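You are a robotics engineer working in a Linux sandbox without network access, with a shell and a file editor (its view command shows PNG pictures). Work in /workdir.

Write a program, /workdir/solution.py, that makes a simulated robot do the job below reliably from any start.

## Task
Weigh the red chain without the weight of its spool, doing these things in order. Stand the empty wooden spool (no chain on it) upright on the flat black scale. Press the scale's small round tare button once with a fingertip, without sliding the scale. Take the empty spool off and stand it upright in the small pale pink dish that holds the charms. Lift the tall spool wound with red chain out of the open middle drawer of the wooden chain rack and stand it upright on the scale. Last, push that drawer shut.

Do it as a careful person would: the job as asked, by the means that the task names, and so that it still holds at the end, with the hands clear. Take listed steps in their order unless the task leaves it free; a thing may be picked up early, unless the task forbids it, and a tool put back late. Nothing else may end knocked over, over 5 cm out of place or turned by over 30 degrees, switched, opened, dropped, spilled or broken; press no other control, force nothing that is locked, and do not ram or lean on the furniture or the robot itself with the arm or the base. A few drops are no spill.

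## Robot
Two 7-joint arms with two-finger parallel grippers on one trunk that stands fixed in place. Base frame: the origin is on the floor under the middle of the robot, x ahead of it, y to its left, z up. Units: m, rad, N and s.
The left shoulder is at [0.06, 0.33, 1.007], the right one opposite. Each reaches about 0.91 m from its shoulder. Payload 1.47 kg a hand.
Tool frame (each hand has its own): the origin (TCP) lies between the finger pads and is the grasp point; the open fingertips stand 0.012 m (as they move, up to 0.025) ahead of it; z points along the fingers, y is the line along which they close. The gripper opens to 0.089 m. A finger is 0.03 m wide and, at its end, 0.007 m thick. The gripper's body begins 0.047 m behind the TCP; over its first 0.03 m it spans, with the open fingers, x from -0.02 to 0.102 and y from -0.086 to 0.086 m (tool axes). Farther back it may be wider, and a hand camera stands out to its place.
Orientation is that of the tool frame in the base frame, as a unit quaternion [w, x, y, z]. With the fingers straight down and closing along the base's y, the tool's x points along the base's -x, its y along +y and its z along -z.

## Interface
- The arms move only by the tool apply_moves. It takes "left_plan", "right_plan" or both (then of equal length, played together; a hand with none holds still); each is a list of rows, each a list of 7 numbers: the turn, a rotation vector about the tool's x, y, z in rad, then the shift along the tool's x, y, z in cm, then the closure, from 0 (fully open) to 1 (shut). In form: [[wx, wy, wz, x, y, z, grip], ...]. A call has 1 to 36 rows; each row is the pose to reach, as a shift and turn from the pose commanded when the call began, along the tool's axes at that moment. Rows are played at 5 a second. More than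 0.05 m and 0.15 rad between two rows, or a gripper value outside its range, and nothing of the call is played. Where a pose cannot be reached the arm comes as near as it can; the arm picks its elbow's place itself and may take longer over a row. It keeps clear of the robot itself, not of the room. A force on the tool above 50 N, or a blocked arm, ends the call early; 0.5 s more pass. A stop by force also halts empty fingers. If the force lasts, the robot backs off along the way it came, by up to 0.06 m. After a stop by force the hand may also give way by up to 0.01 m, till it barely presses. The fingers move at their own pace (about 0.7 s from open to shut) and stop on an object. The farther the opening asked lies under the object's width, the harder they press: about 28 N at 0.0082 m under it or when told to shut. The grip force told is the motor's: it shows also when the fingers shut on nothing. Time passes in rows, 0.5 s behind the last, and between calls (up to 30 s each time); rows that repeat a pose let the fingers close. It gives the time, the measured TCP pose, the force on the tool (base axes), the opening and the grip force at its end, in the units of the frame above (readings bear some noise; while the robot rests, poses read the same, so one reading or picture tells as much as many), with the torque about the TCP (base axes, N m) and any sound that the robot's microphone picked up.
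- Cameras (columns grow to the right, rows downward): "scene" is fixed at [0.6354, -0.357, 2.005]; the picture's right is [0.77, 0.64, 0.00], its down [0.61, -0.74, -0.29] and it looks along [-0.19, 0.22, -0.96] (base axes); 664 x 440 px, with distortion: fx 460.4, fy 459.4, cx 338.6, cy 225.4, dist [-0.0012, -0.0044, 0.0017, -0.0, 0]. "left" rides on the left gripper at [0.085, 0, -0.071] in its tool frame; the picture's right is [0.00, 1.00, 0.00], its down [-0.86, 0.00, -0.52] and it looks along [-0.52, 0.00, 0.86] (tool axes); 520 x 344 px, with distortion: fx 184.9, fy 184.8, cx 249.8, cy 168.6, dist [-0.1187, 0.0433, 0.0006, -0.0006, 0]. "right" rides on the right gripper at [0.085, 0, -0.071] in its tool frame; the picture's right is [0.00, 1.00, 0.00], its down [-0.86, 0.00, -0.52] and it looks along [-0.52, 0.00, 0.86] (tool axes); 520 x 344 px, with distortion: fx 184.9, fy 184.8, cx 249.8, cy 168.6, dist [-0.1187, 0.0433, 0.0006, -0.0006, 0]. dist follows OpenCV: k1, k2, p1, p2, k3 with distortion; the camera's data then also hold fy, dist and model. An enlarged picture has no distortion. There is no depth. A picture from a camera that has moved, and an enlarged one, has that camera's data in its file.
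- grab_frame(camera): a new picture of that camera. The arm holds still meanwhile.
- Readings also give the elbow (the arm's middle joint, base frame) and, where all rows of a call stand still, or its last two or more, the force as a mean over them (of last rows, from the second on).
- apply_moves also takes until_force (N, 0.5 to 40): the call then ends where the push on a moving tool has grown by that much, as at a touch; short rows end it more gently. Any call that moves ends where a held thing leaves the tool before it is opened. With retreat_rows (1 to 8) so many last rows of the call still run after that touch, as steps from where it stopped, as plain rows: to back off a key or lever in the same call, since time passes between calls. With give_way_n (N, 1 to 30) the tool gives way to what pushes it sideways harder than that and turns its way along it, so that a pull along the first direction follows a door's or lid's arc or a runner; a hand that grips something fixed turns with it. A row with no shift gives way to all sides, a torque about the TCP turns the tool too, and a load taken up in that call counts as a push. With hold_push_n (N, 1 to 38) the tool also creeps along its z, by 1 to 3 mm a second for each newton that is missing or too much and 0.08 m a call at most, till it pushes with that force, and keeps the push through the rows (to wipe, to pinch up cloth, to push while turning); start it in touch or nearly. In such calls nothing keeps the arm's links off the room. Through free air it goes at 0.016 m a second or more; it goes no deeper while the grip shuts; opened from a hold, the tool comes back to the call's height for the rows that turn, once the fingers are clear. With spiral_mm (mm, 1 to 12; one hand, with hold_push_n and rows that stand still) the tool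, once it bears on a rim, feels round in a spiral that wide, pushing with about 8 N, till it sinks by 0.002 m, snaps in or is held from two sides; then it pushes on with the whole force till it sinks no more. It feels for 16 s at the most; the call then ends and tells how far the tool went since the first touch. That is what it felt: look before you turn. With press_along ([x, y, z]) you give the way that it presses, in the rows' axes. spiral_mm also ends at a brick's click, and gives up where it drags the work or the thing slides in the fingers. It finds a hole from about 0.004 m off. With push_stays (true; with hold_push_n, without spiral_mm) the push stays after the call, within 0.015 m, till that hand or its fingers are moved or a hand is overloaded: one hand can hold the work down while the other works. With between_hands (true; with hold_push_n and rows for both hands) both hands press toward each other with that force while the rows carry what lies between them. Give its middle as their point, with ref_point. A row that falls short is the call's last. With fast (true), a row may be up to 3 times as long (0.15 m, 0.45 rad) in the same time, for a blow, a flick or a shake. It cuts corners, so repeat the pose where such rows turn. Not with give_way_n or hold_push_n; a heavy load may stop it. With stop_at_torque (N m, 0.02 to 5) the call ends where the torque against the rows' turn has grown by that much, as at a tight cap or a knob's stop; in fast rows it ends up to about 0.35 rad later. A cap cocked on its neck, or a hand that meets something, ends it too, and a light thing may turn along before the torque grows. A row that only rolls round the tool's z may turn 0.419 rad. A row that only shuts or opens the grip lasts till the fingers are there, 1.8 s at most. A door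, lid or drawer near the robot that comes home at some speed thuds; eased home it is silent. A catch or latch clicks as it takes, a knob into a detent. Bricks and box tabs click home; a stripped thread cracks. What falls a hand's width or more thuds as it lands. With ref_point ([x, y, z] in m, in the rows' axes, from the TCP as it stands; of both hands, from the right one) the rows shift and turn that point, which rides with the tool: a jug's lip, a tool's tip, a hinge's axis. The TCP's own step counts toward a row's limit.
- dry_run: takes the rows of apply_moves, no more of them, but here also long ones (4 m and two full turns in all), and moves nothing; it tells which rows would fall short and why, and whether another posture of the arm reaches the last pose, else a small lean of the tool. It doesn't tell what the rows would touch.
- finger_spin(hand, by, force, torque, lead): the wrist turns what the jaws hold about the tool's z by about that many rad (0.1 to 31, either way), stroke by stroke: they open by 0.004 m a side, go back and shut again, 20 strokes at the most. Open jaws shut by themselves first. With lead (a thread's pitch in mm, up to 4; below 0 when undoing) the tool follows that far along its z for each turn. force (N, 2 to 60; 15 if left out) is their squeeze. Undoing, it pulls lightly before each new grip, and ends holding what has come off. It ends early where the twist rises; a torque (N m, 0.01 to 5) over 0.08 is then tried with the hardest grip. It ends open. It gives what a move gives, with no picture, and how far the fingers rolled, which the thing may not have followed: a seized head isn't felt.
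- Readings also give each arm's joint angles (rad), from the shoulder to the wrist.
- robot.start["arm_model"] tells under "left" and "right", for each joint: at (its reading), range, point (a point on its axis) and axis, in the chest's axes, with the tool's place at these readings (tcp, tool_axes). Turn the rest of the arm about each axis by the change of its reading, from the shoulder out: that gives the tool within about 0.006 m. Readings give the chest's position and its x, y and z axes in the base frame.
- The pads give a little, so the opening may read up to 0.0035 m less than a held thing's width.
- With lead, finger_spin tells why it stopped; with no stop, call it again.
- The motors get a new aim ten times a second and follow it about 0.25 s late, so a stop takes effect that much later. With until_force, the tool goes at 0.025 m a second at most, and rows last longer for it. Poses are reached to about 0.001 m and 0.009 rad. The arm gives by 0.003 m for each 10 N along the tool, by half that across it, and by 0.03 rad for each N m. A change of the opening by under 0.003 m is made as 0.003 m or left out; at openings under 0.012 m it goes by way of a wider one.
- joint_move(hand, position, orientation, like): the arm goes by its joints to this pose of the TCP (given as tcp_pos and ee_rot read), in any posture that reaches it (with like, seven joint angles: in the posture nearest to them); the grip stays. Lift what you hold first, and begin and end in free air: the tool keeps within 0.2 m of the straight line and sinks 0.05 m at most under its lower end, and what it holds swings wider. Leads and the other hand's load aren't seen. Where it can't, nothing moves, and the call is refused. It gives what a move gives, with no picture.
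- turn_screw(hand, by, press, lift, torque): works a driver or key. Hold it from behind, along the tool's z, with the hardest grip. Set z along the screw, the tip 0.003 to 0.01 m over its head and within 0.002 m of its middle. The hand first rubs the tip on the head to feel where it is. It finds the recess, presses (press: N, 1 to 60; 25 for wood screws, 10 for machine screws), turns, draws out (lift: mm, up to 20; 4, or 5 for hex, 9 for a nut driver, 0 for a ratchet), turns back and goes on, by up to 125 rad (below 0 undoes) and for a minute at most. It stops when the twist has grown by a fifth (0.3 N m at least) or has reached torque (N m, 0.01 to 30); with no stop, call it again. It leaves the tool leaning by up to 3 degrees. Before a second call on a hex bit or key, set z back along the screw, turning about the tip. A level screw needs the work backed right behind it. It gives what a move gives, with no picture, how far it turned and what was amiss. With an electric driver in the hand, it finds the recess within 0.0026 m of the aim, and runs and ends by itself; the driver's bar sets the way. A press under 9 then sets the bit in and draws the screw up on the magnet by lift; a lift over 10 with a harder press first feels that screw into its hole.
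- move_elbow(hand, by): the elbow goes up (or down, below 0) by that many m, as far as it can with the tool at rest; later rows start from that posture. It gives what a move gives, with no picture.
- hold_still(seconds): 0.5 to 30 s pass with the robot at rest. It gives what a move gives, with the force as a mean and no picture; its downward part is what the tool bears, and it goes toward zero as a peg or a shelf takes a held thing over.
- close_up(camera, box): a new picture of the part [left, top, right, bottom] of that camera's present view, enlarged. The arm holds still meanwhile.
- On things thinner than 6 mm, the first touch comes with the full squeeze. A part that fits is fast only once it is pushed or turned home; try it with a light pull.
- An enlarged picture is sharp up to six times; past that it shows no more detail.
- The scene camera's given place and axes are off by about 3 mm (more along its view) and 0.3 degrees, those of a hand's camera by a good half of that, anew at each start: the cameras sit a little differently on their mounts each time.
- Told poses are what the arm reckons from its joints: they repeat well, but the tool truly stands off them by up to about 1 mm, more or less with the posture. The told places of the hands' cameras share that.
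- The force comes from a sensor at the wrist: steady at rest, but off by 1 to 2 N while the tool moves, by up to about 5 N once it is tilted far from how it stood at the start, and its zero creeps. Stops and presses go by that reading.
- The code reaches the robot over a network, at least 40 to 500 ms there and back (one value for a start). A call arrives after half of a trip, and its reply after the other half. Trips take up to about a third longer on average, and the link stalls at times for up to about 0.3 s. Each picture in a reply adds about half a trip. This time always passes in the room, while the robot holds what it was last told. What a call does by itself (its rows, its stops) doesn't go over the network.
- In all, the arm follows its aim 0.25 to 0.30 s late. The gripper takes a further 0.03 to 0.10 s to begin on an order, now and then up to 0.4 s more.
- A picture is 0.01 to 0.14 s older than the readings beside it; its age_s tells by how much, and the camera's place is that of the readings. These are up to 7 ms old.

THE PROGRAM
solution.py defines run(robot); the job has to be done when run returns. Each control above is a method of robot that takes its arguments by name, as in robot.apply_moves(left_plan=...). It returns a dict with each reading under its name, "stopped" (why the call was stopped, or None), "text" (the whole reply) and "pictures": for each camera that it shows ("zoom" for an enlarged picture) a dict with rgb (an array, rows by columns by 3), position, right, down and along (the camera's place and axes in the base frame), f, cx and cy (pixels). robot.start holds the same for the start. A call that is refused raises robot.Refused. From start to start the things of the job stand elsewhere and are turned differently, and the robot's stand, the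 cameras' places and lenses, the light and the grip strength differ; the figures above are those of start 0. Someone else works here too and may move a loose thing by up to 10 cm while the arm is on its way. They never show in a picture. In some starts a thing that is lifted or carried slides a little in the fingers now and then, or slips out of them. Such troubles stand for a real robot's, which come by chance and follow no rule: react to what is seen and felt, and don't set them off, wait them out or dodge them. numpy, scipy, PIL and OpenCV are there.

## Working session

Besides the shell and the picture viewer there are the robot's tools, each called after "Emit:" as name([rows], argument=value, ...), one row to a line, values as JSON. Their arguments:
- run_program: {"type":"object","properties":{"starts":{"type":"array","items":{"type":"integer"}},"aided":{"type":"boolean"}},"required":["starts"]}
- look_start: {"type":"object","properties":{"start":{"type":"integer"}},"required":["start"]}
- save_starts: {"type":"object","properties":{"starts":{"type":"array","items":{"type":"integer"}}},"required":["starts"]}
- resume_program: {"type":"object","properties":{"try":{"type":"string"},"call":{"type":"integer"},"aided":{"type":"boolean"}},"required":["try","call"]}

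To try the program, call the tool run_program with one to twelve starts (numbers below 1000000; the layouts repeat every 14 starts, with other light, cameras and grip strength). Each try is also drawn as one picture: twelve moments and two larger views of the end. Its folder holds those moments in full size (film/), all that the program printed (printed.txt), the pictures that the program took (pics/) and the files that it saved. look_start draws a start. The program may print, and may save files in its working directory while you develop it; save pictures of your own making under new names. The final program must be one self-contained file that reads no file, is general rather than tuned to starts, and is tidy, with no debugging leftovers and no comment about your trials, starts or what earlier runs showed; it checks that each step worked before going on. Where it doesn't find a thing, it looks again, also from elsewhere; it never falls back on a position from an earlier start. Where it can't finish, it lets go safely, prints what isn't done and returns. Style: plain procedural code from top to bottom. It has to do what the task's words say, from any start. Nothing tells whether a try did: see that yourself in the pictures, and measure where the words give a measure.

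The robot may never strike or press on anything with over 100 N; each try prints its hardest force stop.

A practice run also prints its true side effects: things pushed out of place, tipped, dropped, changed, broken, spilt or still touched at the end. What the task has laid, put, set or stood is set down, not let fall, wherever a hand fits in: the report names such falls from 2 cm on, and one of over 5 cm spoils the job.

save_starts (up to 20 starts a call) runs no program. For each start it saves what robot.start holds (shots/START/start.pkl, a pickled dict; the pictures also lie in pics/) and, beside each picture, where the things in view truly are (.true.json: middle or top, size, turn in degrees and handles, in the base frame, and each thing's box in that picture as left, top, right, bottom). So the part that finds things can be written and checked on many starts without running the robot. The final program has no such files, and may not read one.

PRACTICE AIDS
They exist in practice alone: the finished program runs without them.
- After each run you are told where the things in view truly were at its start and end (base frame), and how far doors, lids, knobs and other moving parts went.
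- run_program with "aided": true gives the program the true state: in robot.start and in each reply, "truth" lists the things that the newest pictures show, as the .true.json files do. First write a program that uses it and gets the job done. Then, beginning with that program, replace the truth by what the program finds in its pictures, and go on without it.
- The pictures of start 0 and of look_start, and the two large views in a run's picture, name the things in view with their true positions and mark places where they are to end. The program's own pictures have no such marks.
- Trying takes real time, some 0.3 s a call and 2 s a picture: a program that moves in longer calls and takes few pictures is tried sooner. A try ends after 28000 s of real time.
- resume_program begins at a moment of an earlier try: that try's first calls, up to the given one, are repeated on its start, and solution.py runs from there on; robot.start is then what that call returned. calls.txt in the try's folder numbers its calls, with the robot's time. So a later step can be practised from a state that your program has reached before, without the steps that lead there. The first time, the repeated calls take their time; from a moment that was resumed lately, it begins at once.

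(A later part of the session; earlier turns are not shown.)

View /workdir/tmp/m0.png

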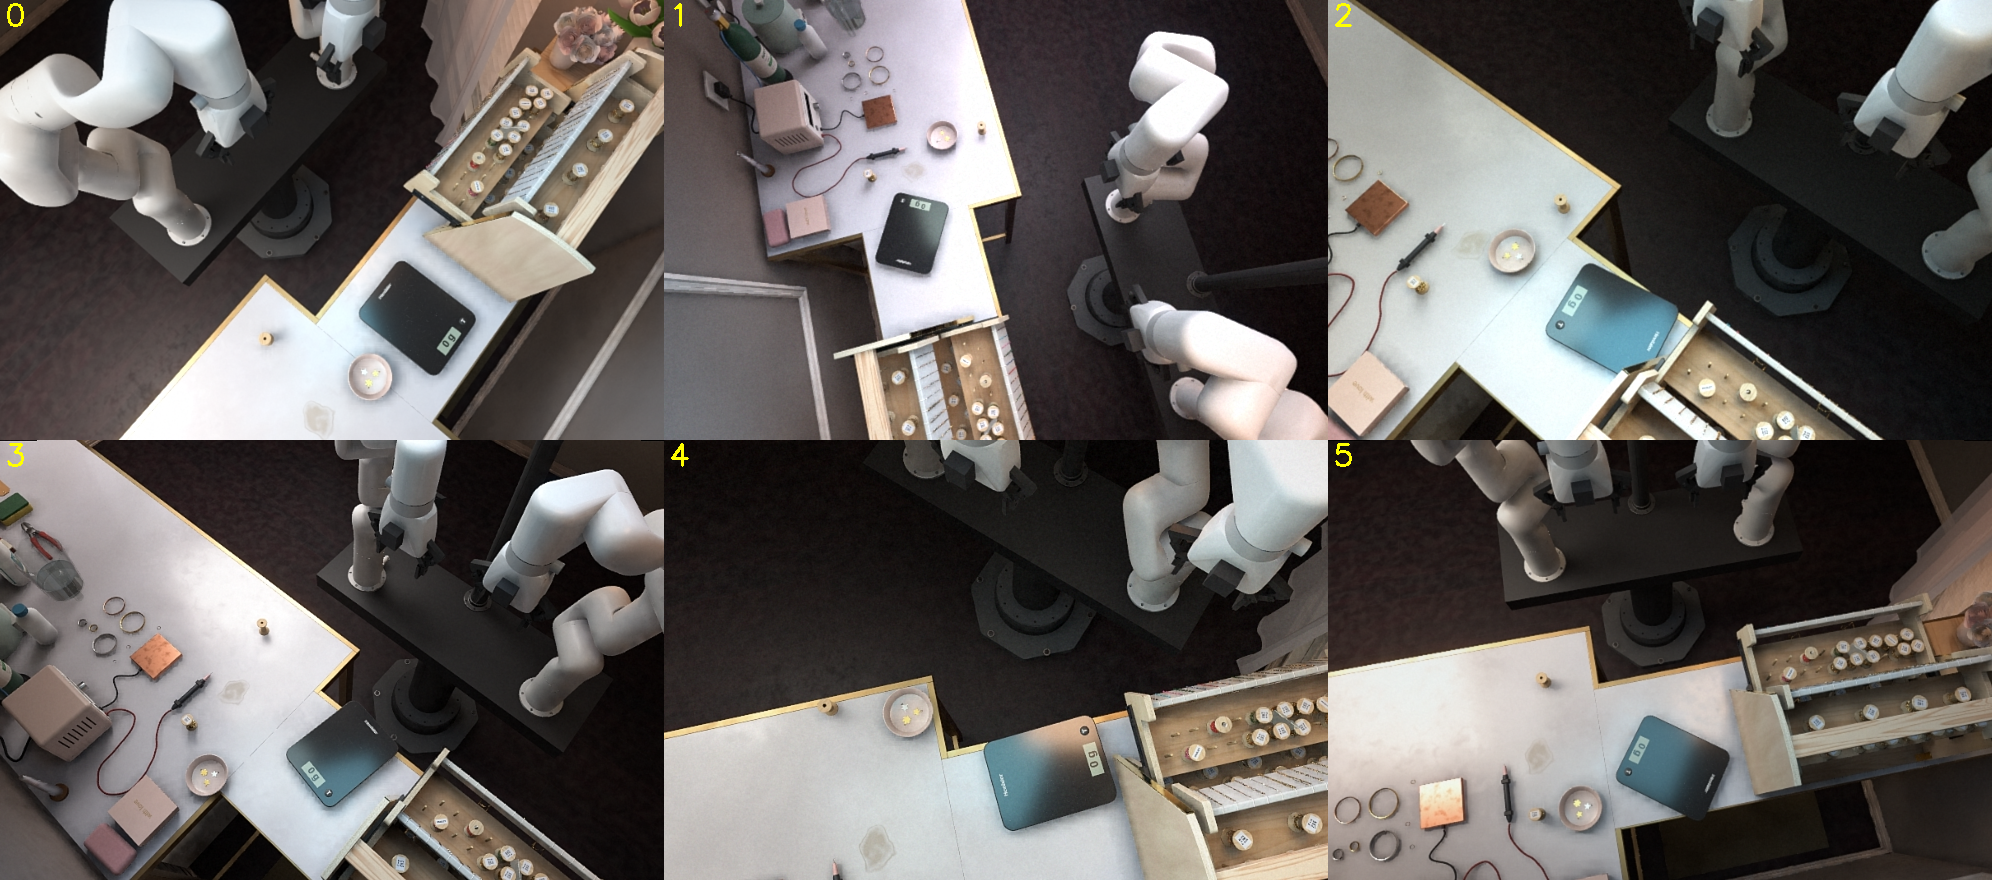

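View /workdir/tmp/m1.png

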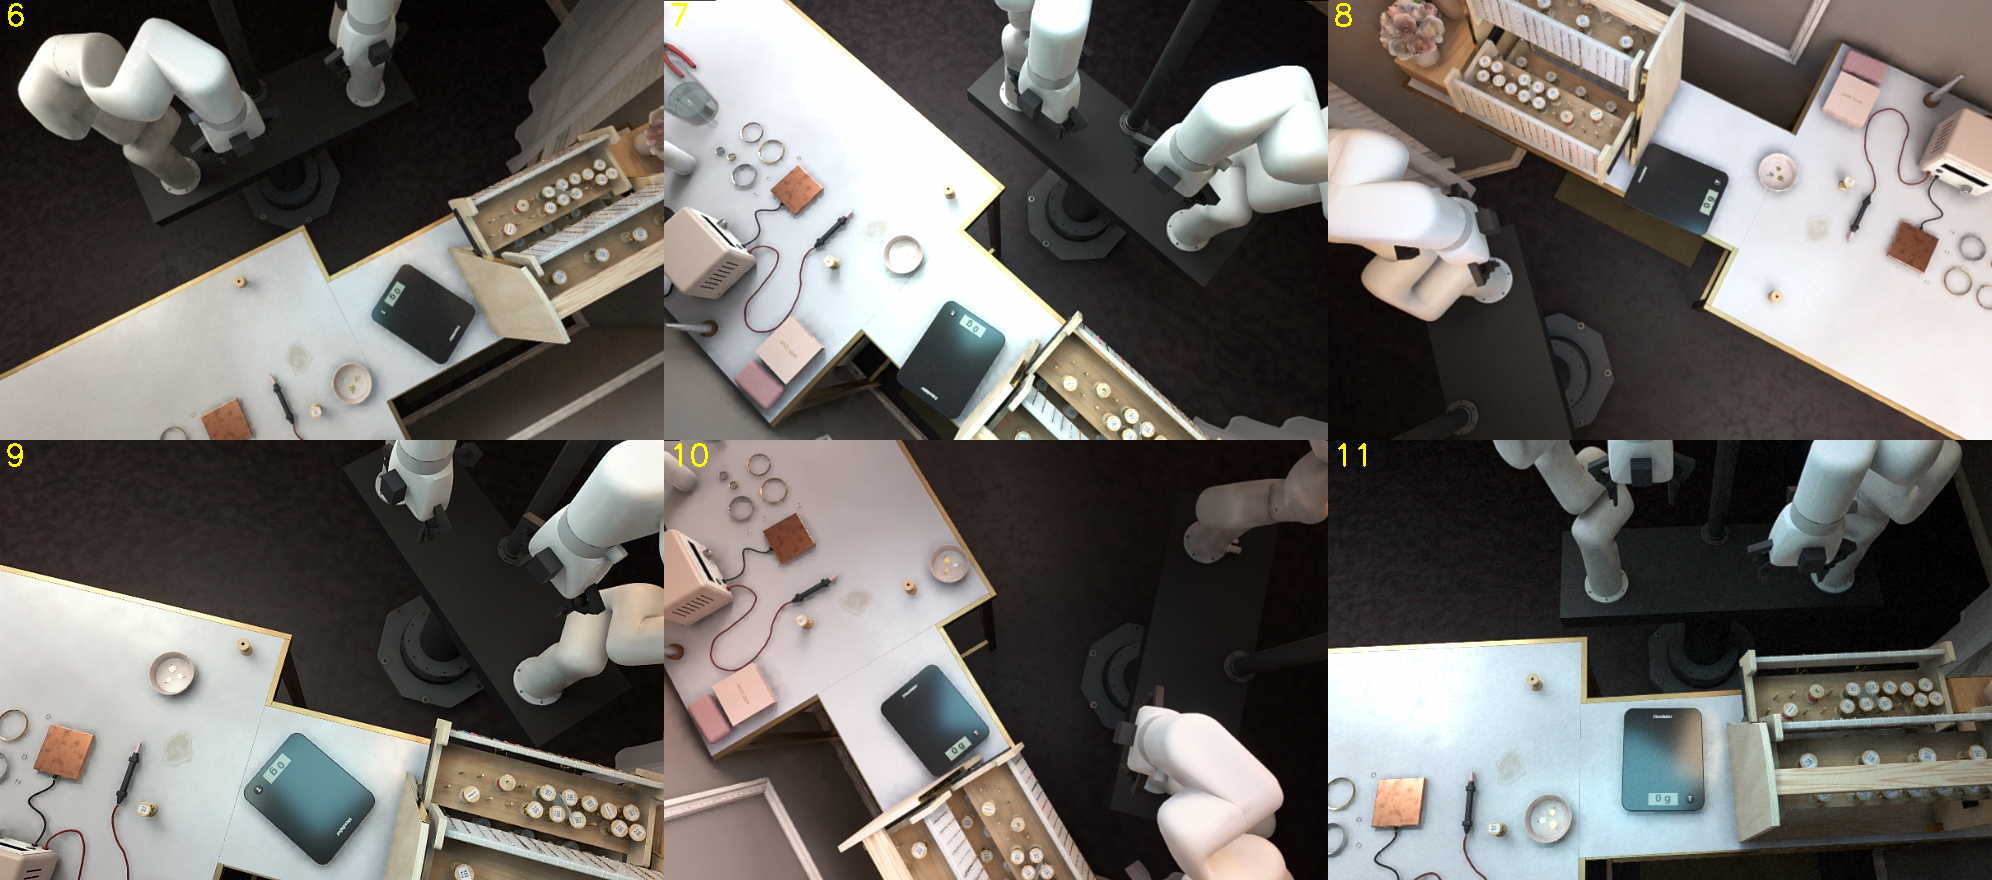

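View /workdir/tmp/m2.png

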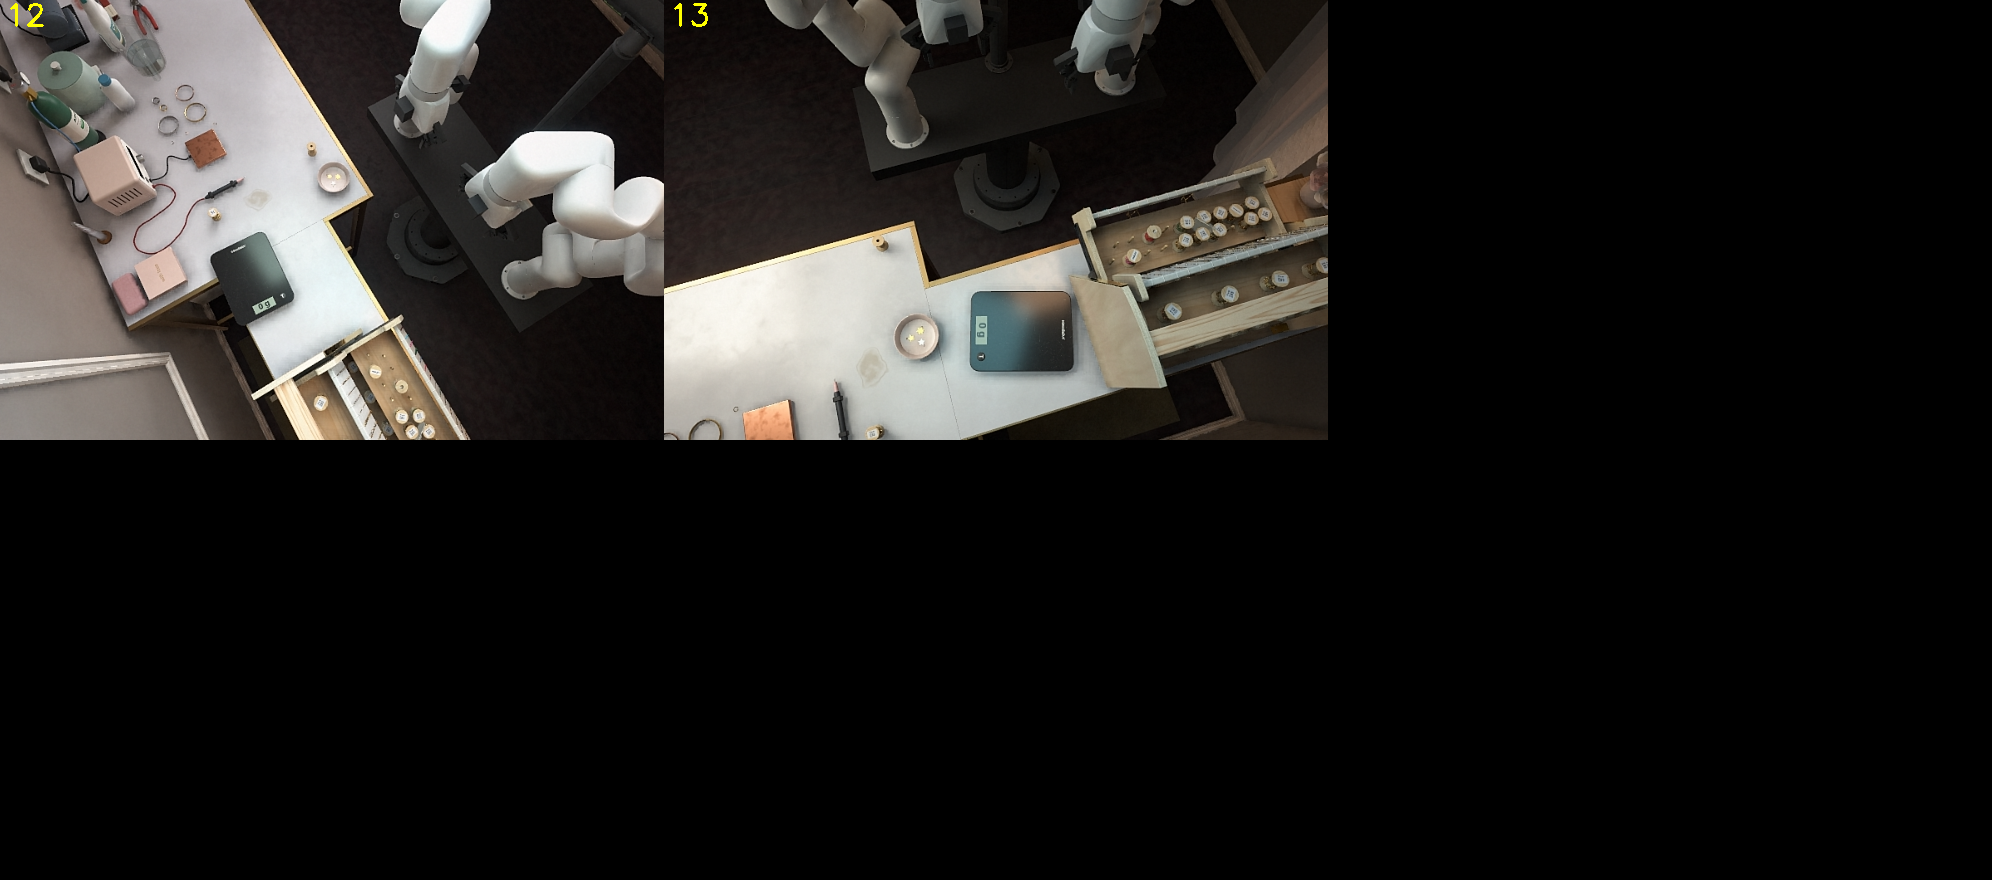

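```bash
cd /workdir; cat > tmp/tr.py <<'E'
import json,pickle,numpy as np
for s in range(14):
    T={}
    for c in ['scene','left','right']:
        for t in json.load(open(f'shots/{s}/pics/000_{c}.true.json'))['things']: T.setdefault(t['name'],t)
    d=pickle.load(open(f'shots/{s}/start.pkl','rb'))
    p=d['pictures']['scene']
    print('---',s,'chest',d['chest position'],'L',d['left_tcp_pos'],'R',d['right_tcp_pos'],'cam',p['position'],p['along'],p['f'],p['rgb'].shape)
    for n,t in T.items():
        if n.endswith('chain'): continue
        print('  ',n,{k:v for k,v in t.items() if k not in('name','box','moves','tilt')})
E
python3 tmp/tr.py
```

```text
--- 0 chest [0.0, 0.0, 1.0068] L [0.3127, 0.07, 1.2936] R [0.2733, -0.1675, 1.2935] cam [ 0.6354 -0.357   2.005 ] [-0.1861  0.224  -0.9566] 460.4 (440, 664, 3)
   empty spool {'centre': [0.477, -0.414, 0.962], 'size': [0.027, 0.027, 0.043], 'yaw': -57.0, 'foot_top_z': [0.94, 0.983]}
   bench scale pan {'top': [0.685, -0.162, 0.958], 'size': [0.146, 0.14], 'yaw': 91.0}
   bench scale tare button {'centre': [0.788, -0.106, 0.959], 'handles': [[0.788, -0.106, 0.961]], 'axis': [0.0, 0.0, -1.0], 'now': -0.0, 'shut_open': [0.0, 0.002]}
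   charm dish {'top': [0.701, -0.33, 0.944], 'size': [0.057, 0.057], 'yaw': 63.0}
   red enamel chain spool {'centre': [0.596, 0.152, 1.109], 'size': [0.027, 0.027, 0.059], 'yaw': -90.0, 'foot_top_z': [1.08, 1.138]}
   middle chain drawer {'centre': [0.571, 0.209, 1.106], 'handles': [[0.528, 0.026, 1.146]], 'axis': [-1.0, 0.0, 0.0], 'now': 0.125, 'shut_open': [0.0, 0.125]}
   bench scale {'centre': [0.703, -0.162, 0.949], 'size': [0.17, 0.22, 0.018], 'yaw': 91.0, 'foot_top_z': [0.94, 0.958]}
--- 1 chest [-0.0001, -0.0001, 1.0071] L [0.3202, 0.0088, 1.2934] R [0.265, -0.2878, 1.294] cam [ 0.5644 -0.0991  2.0845] [-0.053  -0.1993 -0.9785] 389.6 (440, 664, 3)
   empty spool {'centre': [0.486, -0.643, 0.962], 'size': [0.027, 0.027, 0.043], 'yaw': -53.0, 'foot_top_z': [0.94, 0.983]}
   bench scale pan {'top': [0.774, -0.361, 0.958], 'size': [0.146, 0.14], 'yaw': -29.0}
   bench scale tare button {'centre': [0.772, -0.479, 0.959], 'handles': [[0.772, -0.479, 0.961]], 'axis': [0.0, 0.0, -1.0], 'now': -0.0, 'shut_open': [0.0, 0.002]}
   charm dish {'top': [0.61, -0.653, 0.944], 'size': [0.057, 0.057], 'yaw': -94.0}
   red enamel chain spool {'centre': [0.646, 0.052, 1.109], 'size': [0.027, 0.027, 0.059], 'yaw': -90.0, 'foot_top_z': [1.08, 1.138]}
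   middle chain drawer {'centre': [0.621, 0.109, 1.106], 'handles': [[0.578, -0.074, 1.146]], 'axis': [-1.0, 0.0, 0.0], 'now': 0.125, 'shut_open': [0.0, 0.125]}
   bench scale {'centre': [0.765, -0.377, 0.949], 'size': [0.17, 0.22, 0.018], 'yaw': -29.0, 'foot_top_z': [0.94, 0.958]}
--- 2 chest [-0.0001, 0.0001, 1.0068] L [0.3166, 0.0491, 1.2931] R [0.3045, -0.2459, 1.2934] cam [0.8502 0.0595 2.0081] [-0.3121 -0.2372 -0.92  ] 542.7 (440, 664, 3)
   empty spool {'centre': [0.59, -0.421, 0.962], 'size': [0.027, 0.027, 0.043], 'yaw': -18.0, 'foot_top_z': [0.94, 0.983]}
   bench scale pan {'top': [0.715, -0.158, 0.958], 'size': [0.146, 0.14], 'yaw': 10.0}
   bench scale tare button {'centre': [0.787, -0.251, 0.959], 'handles': [[0.787, -0.251, 0.961]], 'axis': [0.0, 0.0, -1.0], 'now': -0.0, 'shut_open': [0.0, 0.002]}
   charm dish {'top': [0.732, -0.433, 0.944], 'size': [0.057, 0.057], 'yaw': -27.0}
   red enamel chain spool {'centre': [0.696, 0.102, 1.109], 'size': [0.027, 0.027, 0.059], 'yaw': -90.0, 'foot_top_z': [1.08, 1.138]}
   middle chain drawer {'centre': [0.671, 0.159, 1.106], 'handles': [[0.628, -0.024, 1.146]], 'axis': [-1.0, 0.0, 0.0], 'now': 0.125, 'shut_open': [0.0, 0.125]}
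   bench scale {'centre': [0.718, -0.176, 0.949], 'size': [0.17, 0.22, 0.018], 'yaw': 10.0, 'foot_top_z': [0.94, 0.958]}
--- 3 chest [-0.0, -0.0003, 1.007] L [0.285, 0.147, 1.2935] R [0.3133, -0.0685, 1.294] cam [0.8646 0.2457 2.0665] [-0.3335 -0.2928 -0.8961] 489.9 (440, 664, 3)
   empty spool {'centre': [0.497, -0.336, 0.962], 'size': [0.027, 0.027, 0.043], 'yaw': -172.0, 'foot_top_z': [0.94, 0.983]}
   bench scale pan {'top': [0.594, 0.042, 0.958], 'size': [0.146, 0.14], 'yaw': 81.0}
   bench scale tare button {'centre': [0.706, 0.079, 0.959], 'handles': [[0.706, 0.079, 0.96]], 'axis': [0.0, 0.0, -1.0], 'now': -0.0, 'shut_open': [0.0, 0.002]}
   charm dish {'top': [0.857, -0.156, 0.944], 'size': [0.057, 0.057], 'yaw': 33.0}
   red enamel chain spool {'centre': [0.596, 0.352, 1.109], 'size': [0.027, 0.027, 0.059], 'yaw': -90.0, 'foot_top_z': [1.08, 1.138]}
   middle chain drawer {'centre': [0.571, 0.409, 1.106], 'handles': [[0.528, 0.226, 1.146]], 'axis': [-1.0, 0.0, 0.0], 'now': 0.125, 'shut_open': [0.0, 0.125]}
   bench scale {'centre': [0.612, 0.039, 0.949], 'size': [0.17, 0.22, 0.018], 'yaw': 81.0, 'foot_top_z': [0.94, 0.958]}
   pink bead chain spool {'centre': [0.63, 0.297, 1.102], 'size': [0.027, 0.027, 0.043], 'yaw': -90.0, 'foot_top_z': [1.08, 1.123]}
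--- 4 chest [-0.0, 0.0002, 1.007] L [0.2695, 0.3762, 1.2934] R [0.3187, 0.0282, 1.2931] cam [0.6703 0.2905 2.0302] [-0.1961 -0.1256 -0.9725] 564.4 (440, 664, 3)
   empty spool {'centre': [0.712, -0.081, 0.962], 'size': [0.027, 0.027, 0.043], 'yaw': -15.0, 'foot_top_z': [0.94, 0.984]}
   bench scale pan {'top': [0.6, 0.328, 0.958], 'size': [0.146, 0.14], 'yaw': -132.0}
   bench scale tare button {'centre': [0.486, 0.356, 0.959], 'handles': [[0.486, 0.356, 0.961]], 'axis': [0.0, 0.0, -1.0], 'now': -0.0, 'shut_open': [0.0, 0.002]}
   charm dish {'top': [0.637, 0.053, 0.944], 'size': [0.057, 0.057], 'yaw': 133.0}
   red enamel chain spool {'centre': [0.385, 0.529, 1.109], 'size': [0.027, 0.027, 0.059], 'yaw': -45.0, 'foot_top_z': [1.08, 1.138]}
   middle chain drawer {'centre': [0.326, 0.552, 1.106], 'handles': [[0.425, 0.392, 1.146]], 'axis': [-0.71, -0.71, 0.0], 'now': 0.125, 'shut_open': [0.0, 0.125]}
   bench scale {'centre': [0.587, 0.34, 0.949], 'size': [0.17, 0.22, 0.018], 'yaw': -132.0, 'foot_top_z': [0.94, 0.958]}
--- 5 chest [-0.0001, 0.0001, 1.0069] L [0.3018, 0.1058, 1.2939] R [0.2871, -0.1423, 1.2932] cam [ 0.8517 -0.1051  2.0603] [-0.289   0.0553 -0.9557] 481.8 (440, 664, 3)
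   empty spool {'centre': [0.499, -0.332, 0.962], 'size': [0.027, 0.027, 0.043], 'yaw': 133.0, 'foot_top_z': [0.94, 0.983]}
   bench scale pan {'top': [0.765, -0.054, 0.958], 'size': [0.146, 0.14], 'yaw': -36.0}
   bench scale tare button {'centre': [0.747, -0.17, 0.959], 'handles': [[0.747, -0.17, 0.961]], 'axis': [0.0, 0.0, -1.0], 'now': -0.0, 'shut_open': [0.0, 0.002]}
   charm dish {'top': [0.804, -0.286, 0.944], 'size': [0.057, 0.057], 'yaw': -26.0}
   red enamel chain spool {'centre': [0.596, 0.252, 1.109], 'size': [0.027, 0.027, 0.059], 'yaw': -90.0, 'foot_top_z': [1.08, 1.138]}
   middle chain drawer {'centre': [0.571, 0.309, 1.106], 'handles': [[0.528, 0.126, 1.146]], 'axis': [-1.0, 0.0, 0.0], 'now': 0.125, 'shut_open': [0.0, 0.125]}
   bench scale {'centre': [0.754, -0.068, 0.949], 'size': [0.17, 0.22, 0.018], 'yaw': -36.0, 'foot_top_z': [0.94, 0.958]}
   pink bead chain spool {'centre': [0.63, 0.197, 1.102], 'size': [0.027, 0.027, 0.043], 'yaw': -90.0, 'foot_top_z': [1.08, 1.123]}
--- 6 chest [0.0002, 0.0001, 1.0071] L [0.2585, 0.189, 1.2931] R [0.305, -0.0983, 1.2931] cam [ 0.6845 -0.0837  2.1208] [-0.1734  0.0876 -0.9809] 455.0 (440, 664, 3)
   empty spool {'centre': [0.488, -0.265, 0.962], 'size': [0.027, 0.027, 0.043], 'yaw': -140.0, 'foot_top_z': [0.94, 0.983]}
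   bench scale pan {'top': [0.782, 0.121, 0.958], 'size': [0.146, 0.14], 'yaw': -61.0}
   bench scale tare button {'centre': [0.718, 0.022, 0.959], 'handles': [[0.718, 0.022, 0.961]], 'axis': [0.0, 0.0, -1.0], 'now': -0.0, 'shut_open': [0.0, 0.002]}
   charm dish {'top': [0.834, -0.125, 0.944], 'size': [0.057, 0.057], 'yaw': 99.0}
   red enamel chain spool {'centre': [0.646, 0.402, 1.109], 'size': [0.027, 0.027, 0.059], 'yaw': -90.0, 'foot_top_z': [1.08, 1.138]}
   middle chain drawer {'centre': [0.621, 0.459, 1.106], 'handles': [[0.578, 0.276, 1.146]], 'axis': [-1.0, 0.0, 0.0], 'now': 0.125, 'shut_open': [0.0, 0.125]}
   bench scale {'centre': [0.766, 0.112, 0.949], 'size': [0.17, 0.22, 0.018], 'yaw': -61.0, 'foot_top_z': [0.94, 0.958]}
--- 7 chest [-0.0, 0.0, 1.0069] L [0.2705, 0.1714, 1.2936] R [0.3128, -0.0693, 1.2938] cam [0.6672 0.1558 2.0853] [-0.1839 -0.1677 -0.9685] 474.2 (440, 664, 3)
   empty spool {'centre': [0.481, -0.198, 0.962], 'size': [0.027, 0.027, 0.043], 'yaw': -154.0, 'foot_top_z': [0.94, 0.983]}
   bench scale pan {'top': [0.783, 0.088, 0.958], 'size': [0.146, 0.14], 'yaw': -81.0}
   bench scale tare button {'centre': [0.689, 0.017, 0.959], 'handles': [[0.689, 0.017, 0.961]], 'axis': [0.0, 0.0, -1.0], 'now': -0.0, 'shut_open': [0.0, 0.002]}
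   charm dish {'top': [0.67, -0.17, 0.944], 'size': [0.057, 0.057], 'yaw': -115.0}
   red enamel chain spool {'centre': [0.596, 0.352, 1.109], 'size': [0.027, 0.027, 0.059], 'yaw': -90.0, 'foot_top_z': [1.08, 1.138]}
   middle chain drawer {'centre': [0.571, 0.409, 1.106], 'handles': [[0.528, 0.226, 1.146]], 'axis': [-1.0, 0.0, 0.0], 'now': 0.125, 'shut_open': [0.0, 0.125]}
   bench scale {'centre': [0.765, 0.085, 0.949], 'size': [0.17, 0.22, 0.018], 'yaw': -81.0, 'foot_top_z': [0.94, 0.958]}
   pink bead chain spool {'centre': [0.63, 0.297, 1.102], 'size': [0.027, 0.027, 0.043], 'yaw': -90.0, 'foot_top_z': [1.08, 1.123]}
--- 8 chest [-0.0, -0.0, 1.007] L [0.2366, 0.3118, 1.3175] R [0.3445, -0.4022, 1.2935] cam [0.4997 0.1051 2.2157] [ 0.0469  0.1502 -0.9876] 531.0 (440, 664, 3)
   empty spool {'centre': [0.754, 0.056, 0.962], 'size': [0.027, 0.027, 0.043], 'yaw': -143.0, 'foot_top_z': [0.94, 0.983]}
   bench scale pan {'top': [0.599, 0.388, 0.958], 'size': [0.146, 0.14], 'yaw': 49.0}
   bench scale tare button {'centre': [0.714, 0.361, 0.959], 'handles': [[0.714, 0.361, 0.961]], 'axis': [0.0, 0.0, -1.0], 'now': -0.0, 'shut_open': [0.0, 0.002]}
   charm dish {'top': [0.862, 0.339, 0.944], 'size': [0.057, 0.057], 'yaw': 51.0}
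   red enamel chain spool {'centre': [0.42, 0.565, 1.109], 'size': [0.027, 0.027, 0.059], 'yaw': -45.0, 'foot_top_z': [1.08, 1.138]}
   middle chain drawer {'centre': [0.362, 0.587, 1.106], 'handles': [[0.461, 0.428, 1.146]], 'axis': [-0.71, -0.71, 0.0], 'now': 0.125, 'shut_open': [0.0, 0.125]}
   bench scale {'centre': [0.613, 0.376, 0.949], 'size': [0.17, 0.22, 0.018], 'yaw': 49.0, 'foot_top_z': [0.94, 0.958]}
--- 9 chest [-0.0, 0.0002, 1.0069] L [0.2239, 0.2291, 1.3181] R [0.3195, 0.0145, 1.2927] cam [0.661  0.3726 2.0648] [-0.1407 -0.2394 -0.9607] 540.9 (440, 664, 3)
   empty spool {'centre': [0.654, -0.044, 0.962], 'size': [0.027, 0.027, 0.043], 'yaw': 90.0, 'foot_top_z': [0.94, 0.983]}
   bench scale pan {'top': [0.684, 0.313, 0.958], 'size': [0.146, 0.14], 'yaw': 19.0}
   bench scale tare button {'centre': [0.77, 0.233, 0.959], 'handles': [[0.77, 0.233, 0.961]], 'axis': [0.0, 0.0, -1.0], 'now': -0.0, 'shut_open': [0.0, 0.002]}
   charm dish {'top': [0.814, -0.073, 0.944], 'size': [0.057, 0.057], 'yaw': 16.0}
   red enamel chain spool {'centre': [0.385, 0.458, 1.109], 'size': [0.027, 0.027, 0.059], 'yaw': -45.0, 'foot_top_z': [1.08, 1.138]}
   middle chain drawer {'centre': [0.326, 0.481, 1.106], 'handles': [[0.425, 0.322, 1.146]], 'axis': [-0.71, -0.71, 0.0], 'now': 0.125, 'shut_open': [0.0, 0.125]}
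   bench scale {'centre': [0.69, 0.296, 0.949], 'size': [0.17, 0.22, 0.018], 'yaw': 19.0, 'foot_top_z': [0.94, 0.958]}
--- 10 chest [0.0, 0.0001, 1.0069] L [0.273, 0.2804, 1.2933] R [0.3402, -0.417, 1.2937] cam [0.493  0.3082 2.1504] [ 0.0262 -0.105  -0.9941] 511.2 (440, 664, 3)
   empty spool {'centre': [0.791, 0.048, 0.962], 'size': [0.027, 0.027, 0.043], 'yaw': -65.0, 'foot_top_z': [0.94, 0.983]}
   bench scale pan {'top': [0.667, 0.33, 0.958], 'size': [0.146, 0.14], 'yaw': -126.0}
   bench scale tare button {'centre': [0.551, 0.346, 0.959], 'handles': [[0.551, 0.346, 0.961]], 'axis': [0.0, 0.0, -1.0], 'now': -0.0, 'shut_open': [0.0, 0.002]}
   charm dish {'top': [0.714, -0.031, 0.944], 'size': [0.057, 0.057], 'yaw': 75.0}
   red enamel chain spool {'centre': [0.42, 0.494, 1.109], 'size': [0.027, 0.027, 0.059], 'yaw': -45.0, 'foot_top_z': [1.08, 1.138]}
   middle chain drawer {'centre': [0.362, 0.516, 1.106], 'handles': [[0.461, 0.357, 1.146]], 'axis': [-0.71, -0.71, 0.0], 'now': 0.125, 'shut_open': [0.0, 0.125]}
   bench scale {'centre': [0.653, 0.34, 0.949], 'size': [0.17, 0.22, 0.018], 'yaw': -126.0, 'foot_top_z': [0.94, 0.958]}
--- 11 chest [-0.0001, -0.0002, 1.0069] L [0.3903, 0.0389, 1.2928] R [0.2436, -0.2074, 1.3303] cam [ 0.8583 -0.2014  2.0366] [-0.3793  0.022  -0.925 ] 519.2 (440, 664, 3)
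   empty spool {'centre': [0.44, -0.47, 0.962], 'size': [0.027, 0.027, 0.043], 'yaw': 60.0, 'foot_top_z': [0.94, 0.983]}
   bench scale pan {'top': [0.604, -0.192, 0.958], 'size': [0.146, 0.14], 'yaw': 87.0}
   bench scale tare button {'centre': [0.71, -0.142, 0.959], 'handles': [[0.71, -0.142, 0.961]], 'axis': [0.0, 0.0, -1.0], 'now': -0.0, 'shut_open': [0.0, 0.002]}
   charm dish {'top': [0.734, -0.43, 0.944], 'size': [0.057, 0.057], 'yaw': 159.0}
   red enamel chain spool {'centre': [0.546, 0.102, 1.109], 'size': [0.027, 0.027, 0.059], 'yaw': -90.0, 'foot_top_z': [1.08, 1.138]}
   middle chain drawer {'centre': [0.521, 0.159, 1.106], 'handles': [[0.478, -0.024, 1.146]], 'axis': [-1.0, 0.0, 0.0], 'now': 0.125, 'shut_open': [0.0, 0.125]}
   bench scale {'centre': [0.622, -0.193, 0.949], 'size': [0.17, 0.22, 0.018], 'yaw': 87.0, 'foot_top_z': [0.94, 0.958]}
--- 12 chest [-0.0001, -0.0001, 1.0071] L [0.2973, 0.12, 1.2935] R [0.3011, -0.1096, 1.2932] cam [0.6641 0.1961 2.1036] [-0.1308 -0.2242 -0.9657] 418.2 (440, 664, 3)
   empty spool {'centre': [0.461, -0.319, 0.962], 'size': [0.027, 0.027, 0.043], 'yaw': -114.0, 'foot_top_z': [0.94, 0.983]}
   bench scale pan {'top': [0.79, -0.086, 0.958], 'size': [0.146, 0.14], 'yaw': 177.0}
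   bench scale tare button {'centre': [0.741, 0.021, 0.959], 'handles': [[0.741, 0.021, 0.961]], 'axis': [0.0, 0.0, -1.0], 'now': -0.0, 'shut_open': [0.0, 0.002]}
   charm dish {'top': [0.449, -0.21, 0.944], 'size': [0.057, 0.057], 'yaw': -63.0}
   red enamel chain spool {'centre': [0.596, 0.352, 1.109], 'size': [0.027, 0.027, 0.059], 'yaw': -90.0, 'foot_top_z': [1.08, 1.138]}
   middle chain drawer {'centre': [0.571, 0.409, 1.106], 'handles': [[0.528, 0.226, 1.146]], 'axis': [-1.0, 0.0, 0.0], 'now': 0.125, 'shut_open': [0.0, 0.125]}
   bench scale {'centre': [0.791, -0.068, 0.949], 'size': [0.17, 0.22, 0.018], 'yaw': 177.0, 'foot_top_z': [0.94, 0.958]}
   gold flower charm {'centre': [0.435, -0.209, 0.945], 'size': [0.016, 0.016, 0.002], 'yaw': 177.0, 'foot_top_z': [0.944, 0.946]}
   pink bead chain spool {'centre': [0.63, 0.297, 1.102], 'size': [0.027, 0.027, 0.043], 'yaw': -90.0, 'foot_top_z': [1.08, 1.123]}
--- 13 chest [0.0001, 0.0001, 1.007] L [0.3884, 0.0433, 1.2934] R [0.2644, -0.1804, 1.293] cam [ 0.8376 -0.2556  1.9969] [-0.3086  0.0871 -0.9472] 474.8 (440, 664, 3)
   empty spool {'centre': [0.463, -0.441, 0.962], 'size': [0.027, 0.027, 0.043], 'yaw': 137.0, 'foot_top_z': [0.94, 0.983]}
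   bench scale pan {'top': [0.743, -0.172, 0.958], 'size': [0.146, 0.14], 'yaw': -16.0}
   bench scale tare button {'centre': [0.767, -0.287, 0.959], 'handles': [[0.767, -0.287, 0.961]], 'axis': [0.0, 0.0, -1.0], 'now': -0.0, 'shut_open': [0.0, 0.002]}
   charm dish {'top': [0.688, -0.408, 0.944], 'size': [0.057, 0.057], 'yaw': -97.0}
   red enamel chain spool {'centre': [0.646, 0.102, 1.109], 'size': [0.027, 0.027, 0.059], 'yaw': -90.0, 'foot_top_z': [1.08, 1.138]}
   middle chain drawer {'centre': [0.621, 0.159, 1.106], 'handles': [[0.578, -0.024, 1.146]], 'axis': [-1.0, 0.0, 0.0], 'now': 0.125, 'shut_open': [0.0, 0.125]}
   bench scale {'centre': [0.738, -0.189, 0.949], 'size': [0.17, 0.22, 0.018], 'yaw': -16.0, 'foot_top_z': [0.94, 0.958]}
   green enamel chain spool {'centre': [0.646, 0.171, 1.102], 'size': [0.027, 0.027, 0.043], 'yaw': -90.0, 'foot_top_z': [1.08, 1.123]}
```

```bash
cd /workdir; cat > tmp/crop.py <<'E'
import pickle, cv2, numpy as np
def g(s,box,k=4):
    d=pickle.load(open(f'shots/{s}/start.pkl','rb'))
    im=d['pictures']['scene']['rgb'][:,:,::-1]
    l,t,r,b=box
    return cv2.resize(im[t:b,l:r],None,fx=k,fy=k,interpolation=cv2.INTER_CUBIC)
cv2.imwrite('tmp/a.png',np.vstack([np.hstack([g(0,(400,30,640,180)),g(4,(424,220,664,370))]),np.hstack([g(8,(100,20,340,170)),g(11,(400,190,640,340))])]))
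E
python3 tmp/crop.py
```

```text
(no output)
```

View /workdir/tmp/a.png

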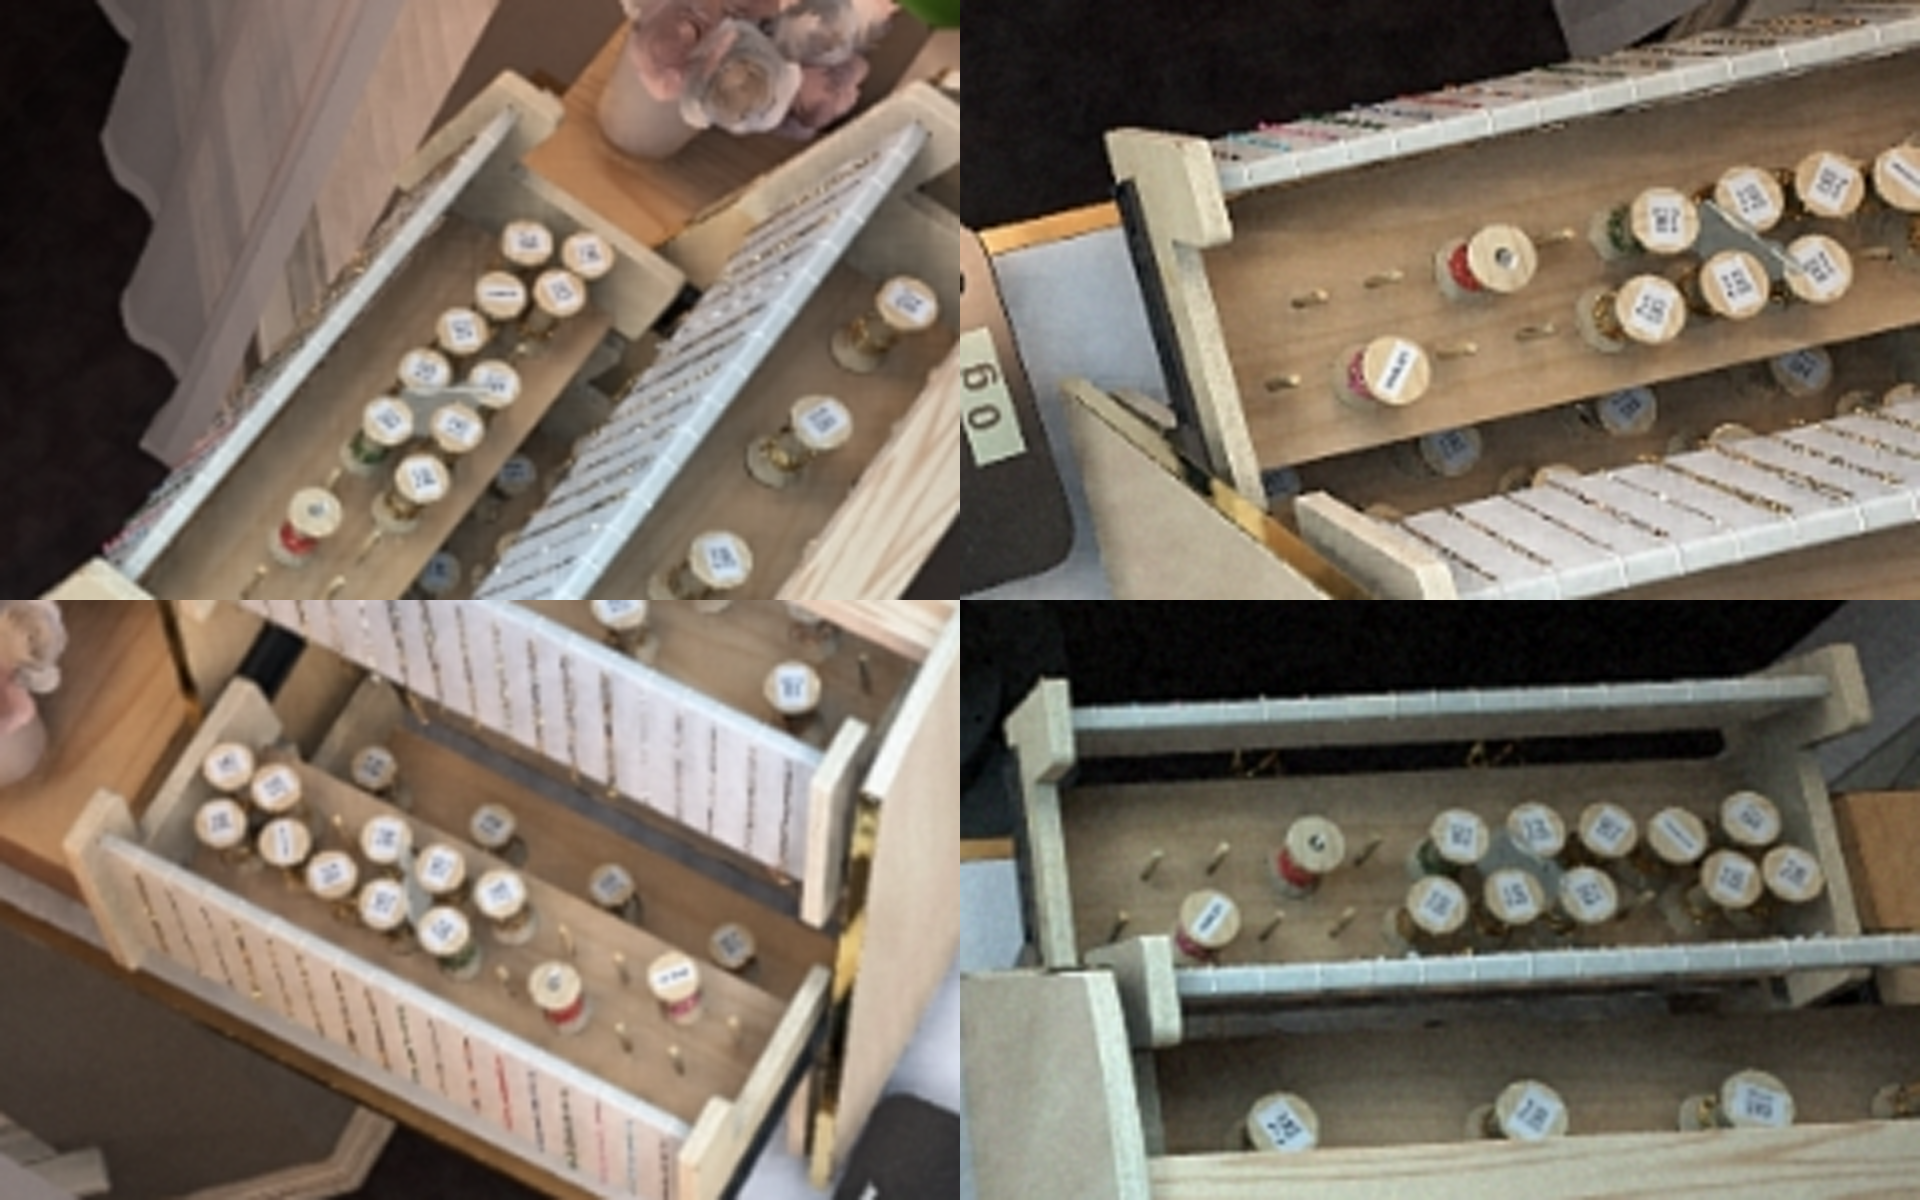

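```bash
mkdir -p /workdir/dev; cd /workdir; cat > dev/base.py <<'E'
import numpy as np, cv2, pickle, json, time
from scipy.spatial.transform import Rotation as Rot
np.set_printoptions(precision=4,suppress=True,linewidth=200)
S={}
def upd(r):
    for k,v in r.items():
        if k!='pictures': S[k]=v
    return r
def pose(h):
    w,x,y,z=S[h+'_ee_rot']
    return np.array(S[h+'_tcp_pos']),Rot.from_quat([x,y,z,w]).as_matrix()
def tool(az,tilt,roll=0):
    az,tilt,roll=np.radians([az,tilt,roll])
    d=np.array([np.cos(az),np.sin(az),0]);u=np.array([0,0,1.])
    z=d*np.sin(tilt)-u*np.cos(tilt); x=d*np.cos(tilt)+u*np.sin(tilt)
    return np.column_stack([x,np.cross(z,x),z])@Rot.from_rotvec([0,0,roll]).as_matrix()
G={'left':0,'right':0}
def go(robot,h,p,R=None,grip=None,step=0.04,**kw):
    p0,R0=pose(h)
    if R is None: R=R0
    if grip is not None: G[h]=grip
    dp=R0.T@(np.array(p)-p0); w=Rot.from_matrix(R0.T@R).as_rotvec()
    n=int(max(np.linalg.norm(dp)/step,np.linalg.norm(w)/0.13))+1
    rows=[[*(w*k/n),*(100*dp*k/n),G[h]] for k in range(1,n+1)]
    if len(rows)<36: rows.append(rows[-1])
    r=upd(robot.apply_moves(**{h+'_plan':[[float(v) for v in x] for x in rows]},**kw))
    p1,R1=pose(h)
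    print('go',h,np.array(p),'err',p1-p,round(np.linalg.norm(Rot.from_matrix(R.T@R1).as_rotvec()),3),r['stopped'],'q',S[h+'_joint angles'],'F',S[h+'_wrist_force'],'w',S[h+'_width'],list(r.get('pictures',{})))
    return r
def jm(robot,h,p,R,like=None):
    x,y,z,w=Rot.from_matrix(R).as_quat()
    kw={} if like is None else {'like':[float(v) for v in like]}
    r=upd(robot.joint_move(hand=h,position=[float(v) for v in p],orientation=[float(w),float(x),float(y),float(z)],**kw))
    print('jm',h,np.array(p),r['text'])
    return r
PICS={}
def snap(robot,name,cam,box=None):
    if box is None:
        r=upd(robot.grab_frame(camera=cam)); p=r['pictures'][cam]
    else:
        r=upd(robot.close_up(camera=cam,box=[int(v) for v in box])); p=r['pictures']['zoom']
    p=dict(p); p['state']={k:v for k,v in S.items() if k not in('text','arm_model')}
    PICS[name]=p
    pickle.dump(p,open(f'x_{name}.pkl','wb'))
    print('snap',name,p['rgb'].shape,p['f'],p['cx'],p['cy'],list(r['pictures']),[k for k in p])
    return p
def proj(p,X):
    X=np.asarray(X,float); d=X-p['position']
    x=d@p['right']/(d@p['along']); y=d@p['down']/(d@p['along'])
    if 'dist' in p and p['dist'] is not None:
        k1,k2,p1,p2,k3=p['dist']; r=x*x+y*y; s=1+k1*r+k2*r*r+k3*r**3
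        x,y=x*s+2*p1*x*y+p2*(r+2*x*x),y*s+p1*(r+2*y*y)+2*p2*x*y
    return np.stack([p['f']*x+p['cx'],p.get('fy',p['f'])*y+p['cy']],-1)
def zoom(robot,name,cam,ref,X,half):
    u,v=proj(ref,X)
    return snap(robot,name,cam,[u-half*1.5,v-half,u+half*1.5,v+half])
def truth(r,name):
    for t in r['truth']:
        if t['name']==name: return t
E
cat > dev/e1.py <<'E'
def run(robot):
    upd(robot.start)
    print(robot.start.keys(), type(robot.start['truth']))
    sc=robot.start['pictures']['scene']
    zoom(robot,'s_spool','scene',sc,[0.477,-0.414,0.962],37)
    zoom(robot,'s_dish','scene',sc,[0.701,-0.33,0.944],37)
    zoom(robot,'s_scale','scene',sc,[0.703,-0.162,0.958],70)
    zoom(robot,'s_red','scene',sc,[0.596,0.152,1.109],37)
    zoom(robot,'s_rack','scene',sc,[0.63,0.152,1.15],90)
    r=robot.dry_run(right_plan=[[0,0,0,-50,0,0,0],[0,0,0,-70,0,0,0]])
    print(r)
    # left hand views of the rack
    r=go(robot,'left',[0.45,0.15,1.33],tool(0,0,180))
    print(r['text'])
    a=snap(robot,'l1','left')
    zoom(robot,'l1z','left',a,[0.596,0.152,1.15],60)
    go(robot,'left',[0.56,0.152,1.25],tool(0,0,180))
    a=snap(robot,'l2','left')
    zoom(robot,'l2z','left',a,[0.596,0.152,1.11],40)
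    snap(robot,'s2','scene')
    go(robot,'left',[0.40,0.25,1.33],tool(0,0,180))
    snap(robot,'l3','left')
    # right hand, camera outward
    go(robot,'right',[0.40,-0.35,1.25],tool(0,0,90))
    go(robot,'right',[0.40,-0.35,1.25],tool(0,0,0))
    go(robot,'right',[0.42,-0.414,1.05],tool(0,40,0))
    a=snap(robot,'r1','right')
    zoom(robot,'r1z','right',a,[0.477,-0.414,0.962],40)
    snap(robot,'s3','scene')
    go(robot,'right',[0.65,-0.33,1.05],tool(0,40,0))
    a=snap(robot,'r2','right')
    zoom(robot,'r2z','right',a,[0.701,-0.33,0.944],60)
    go(robot,'right',[0.70,-0.16,1.08],tool(15,40,0))
    a=snap(robot,'r3','right')
    zoom(robot,'r3z','right',a,[0.788,-0.106,0.96],40)
    snap(robot,'s4','scene')
    go(robot,'right',[0.50,-0.22,1.15],tool(45,70,0))
    go(robot,'right',[0.48,-0.20,1.20],tool(60,105,0))
    a=snap(robot,'r4','right')
    zoom(robot,'r4z','right',a,[0.62,0.03,1.15],90)
E
cat dev/base.py dev/e1.py > solution.py
```

```text
(no output)
```

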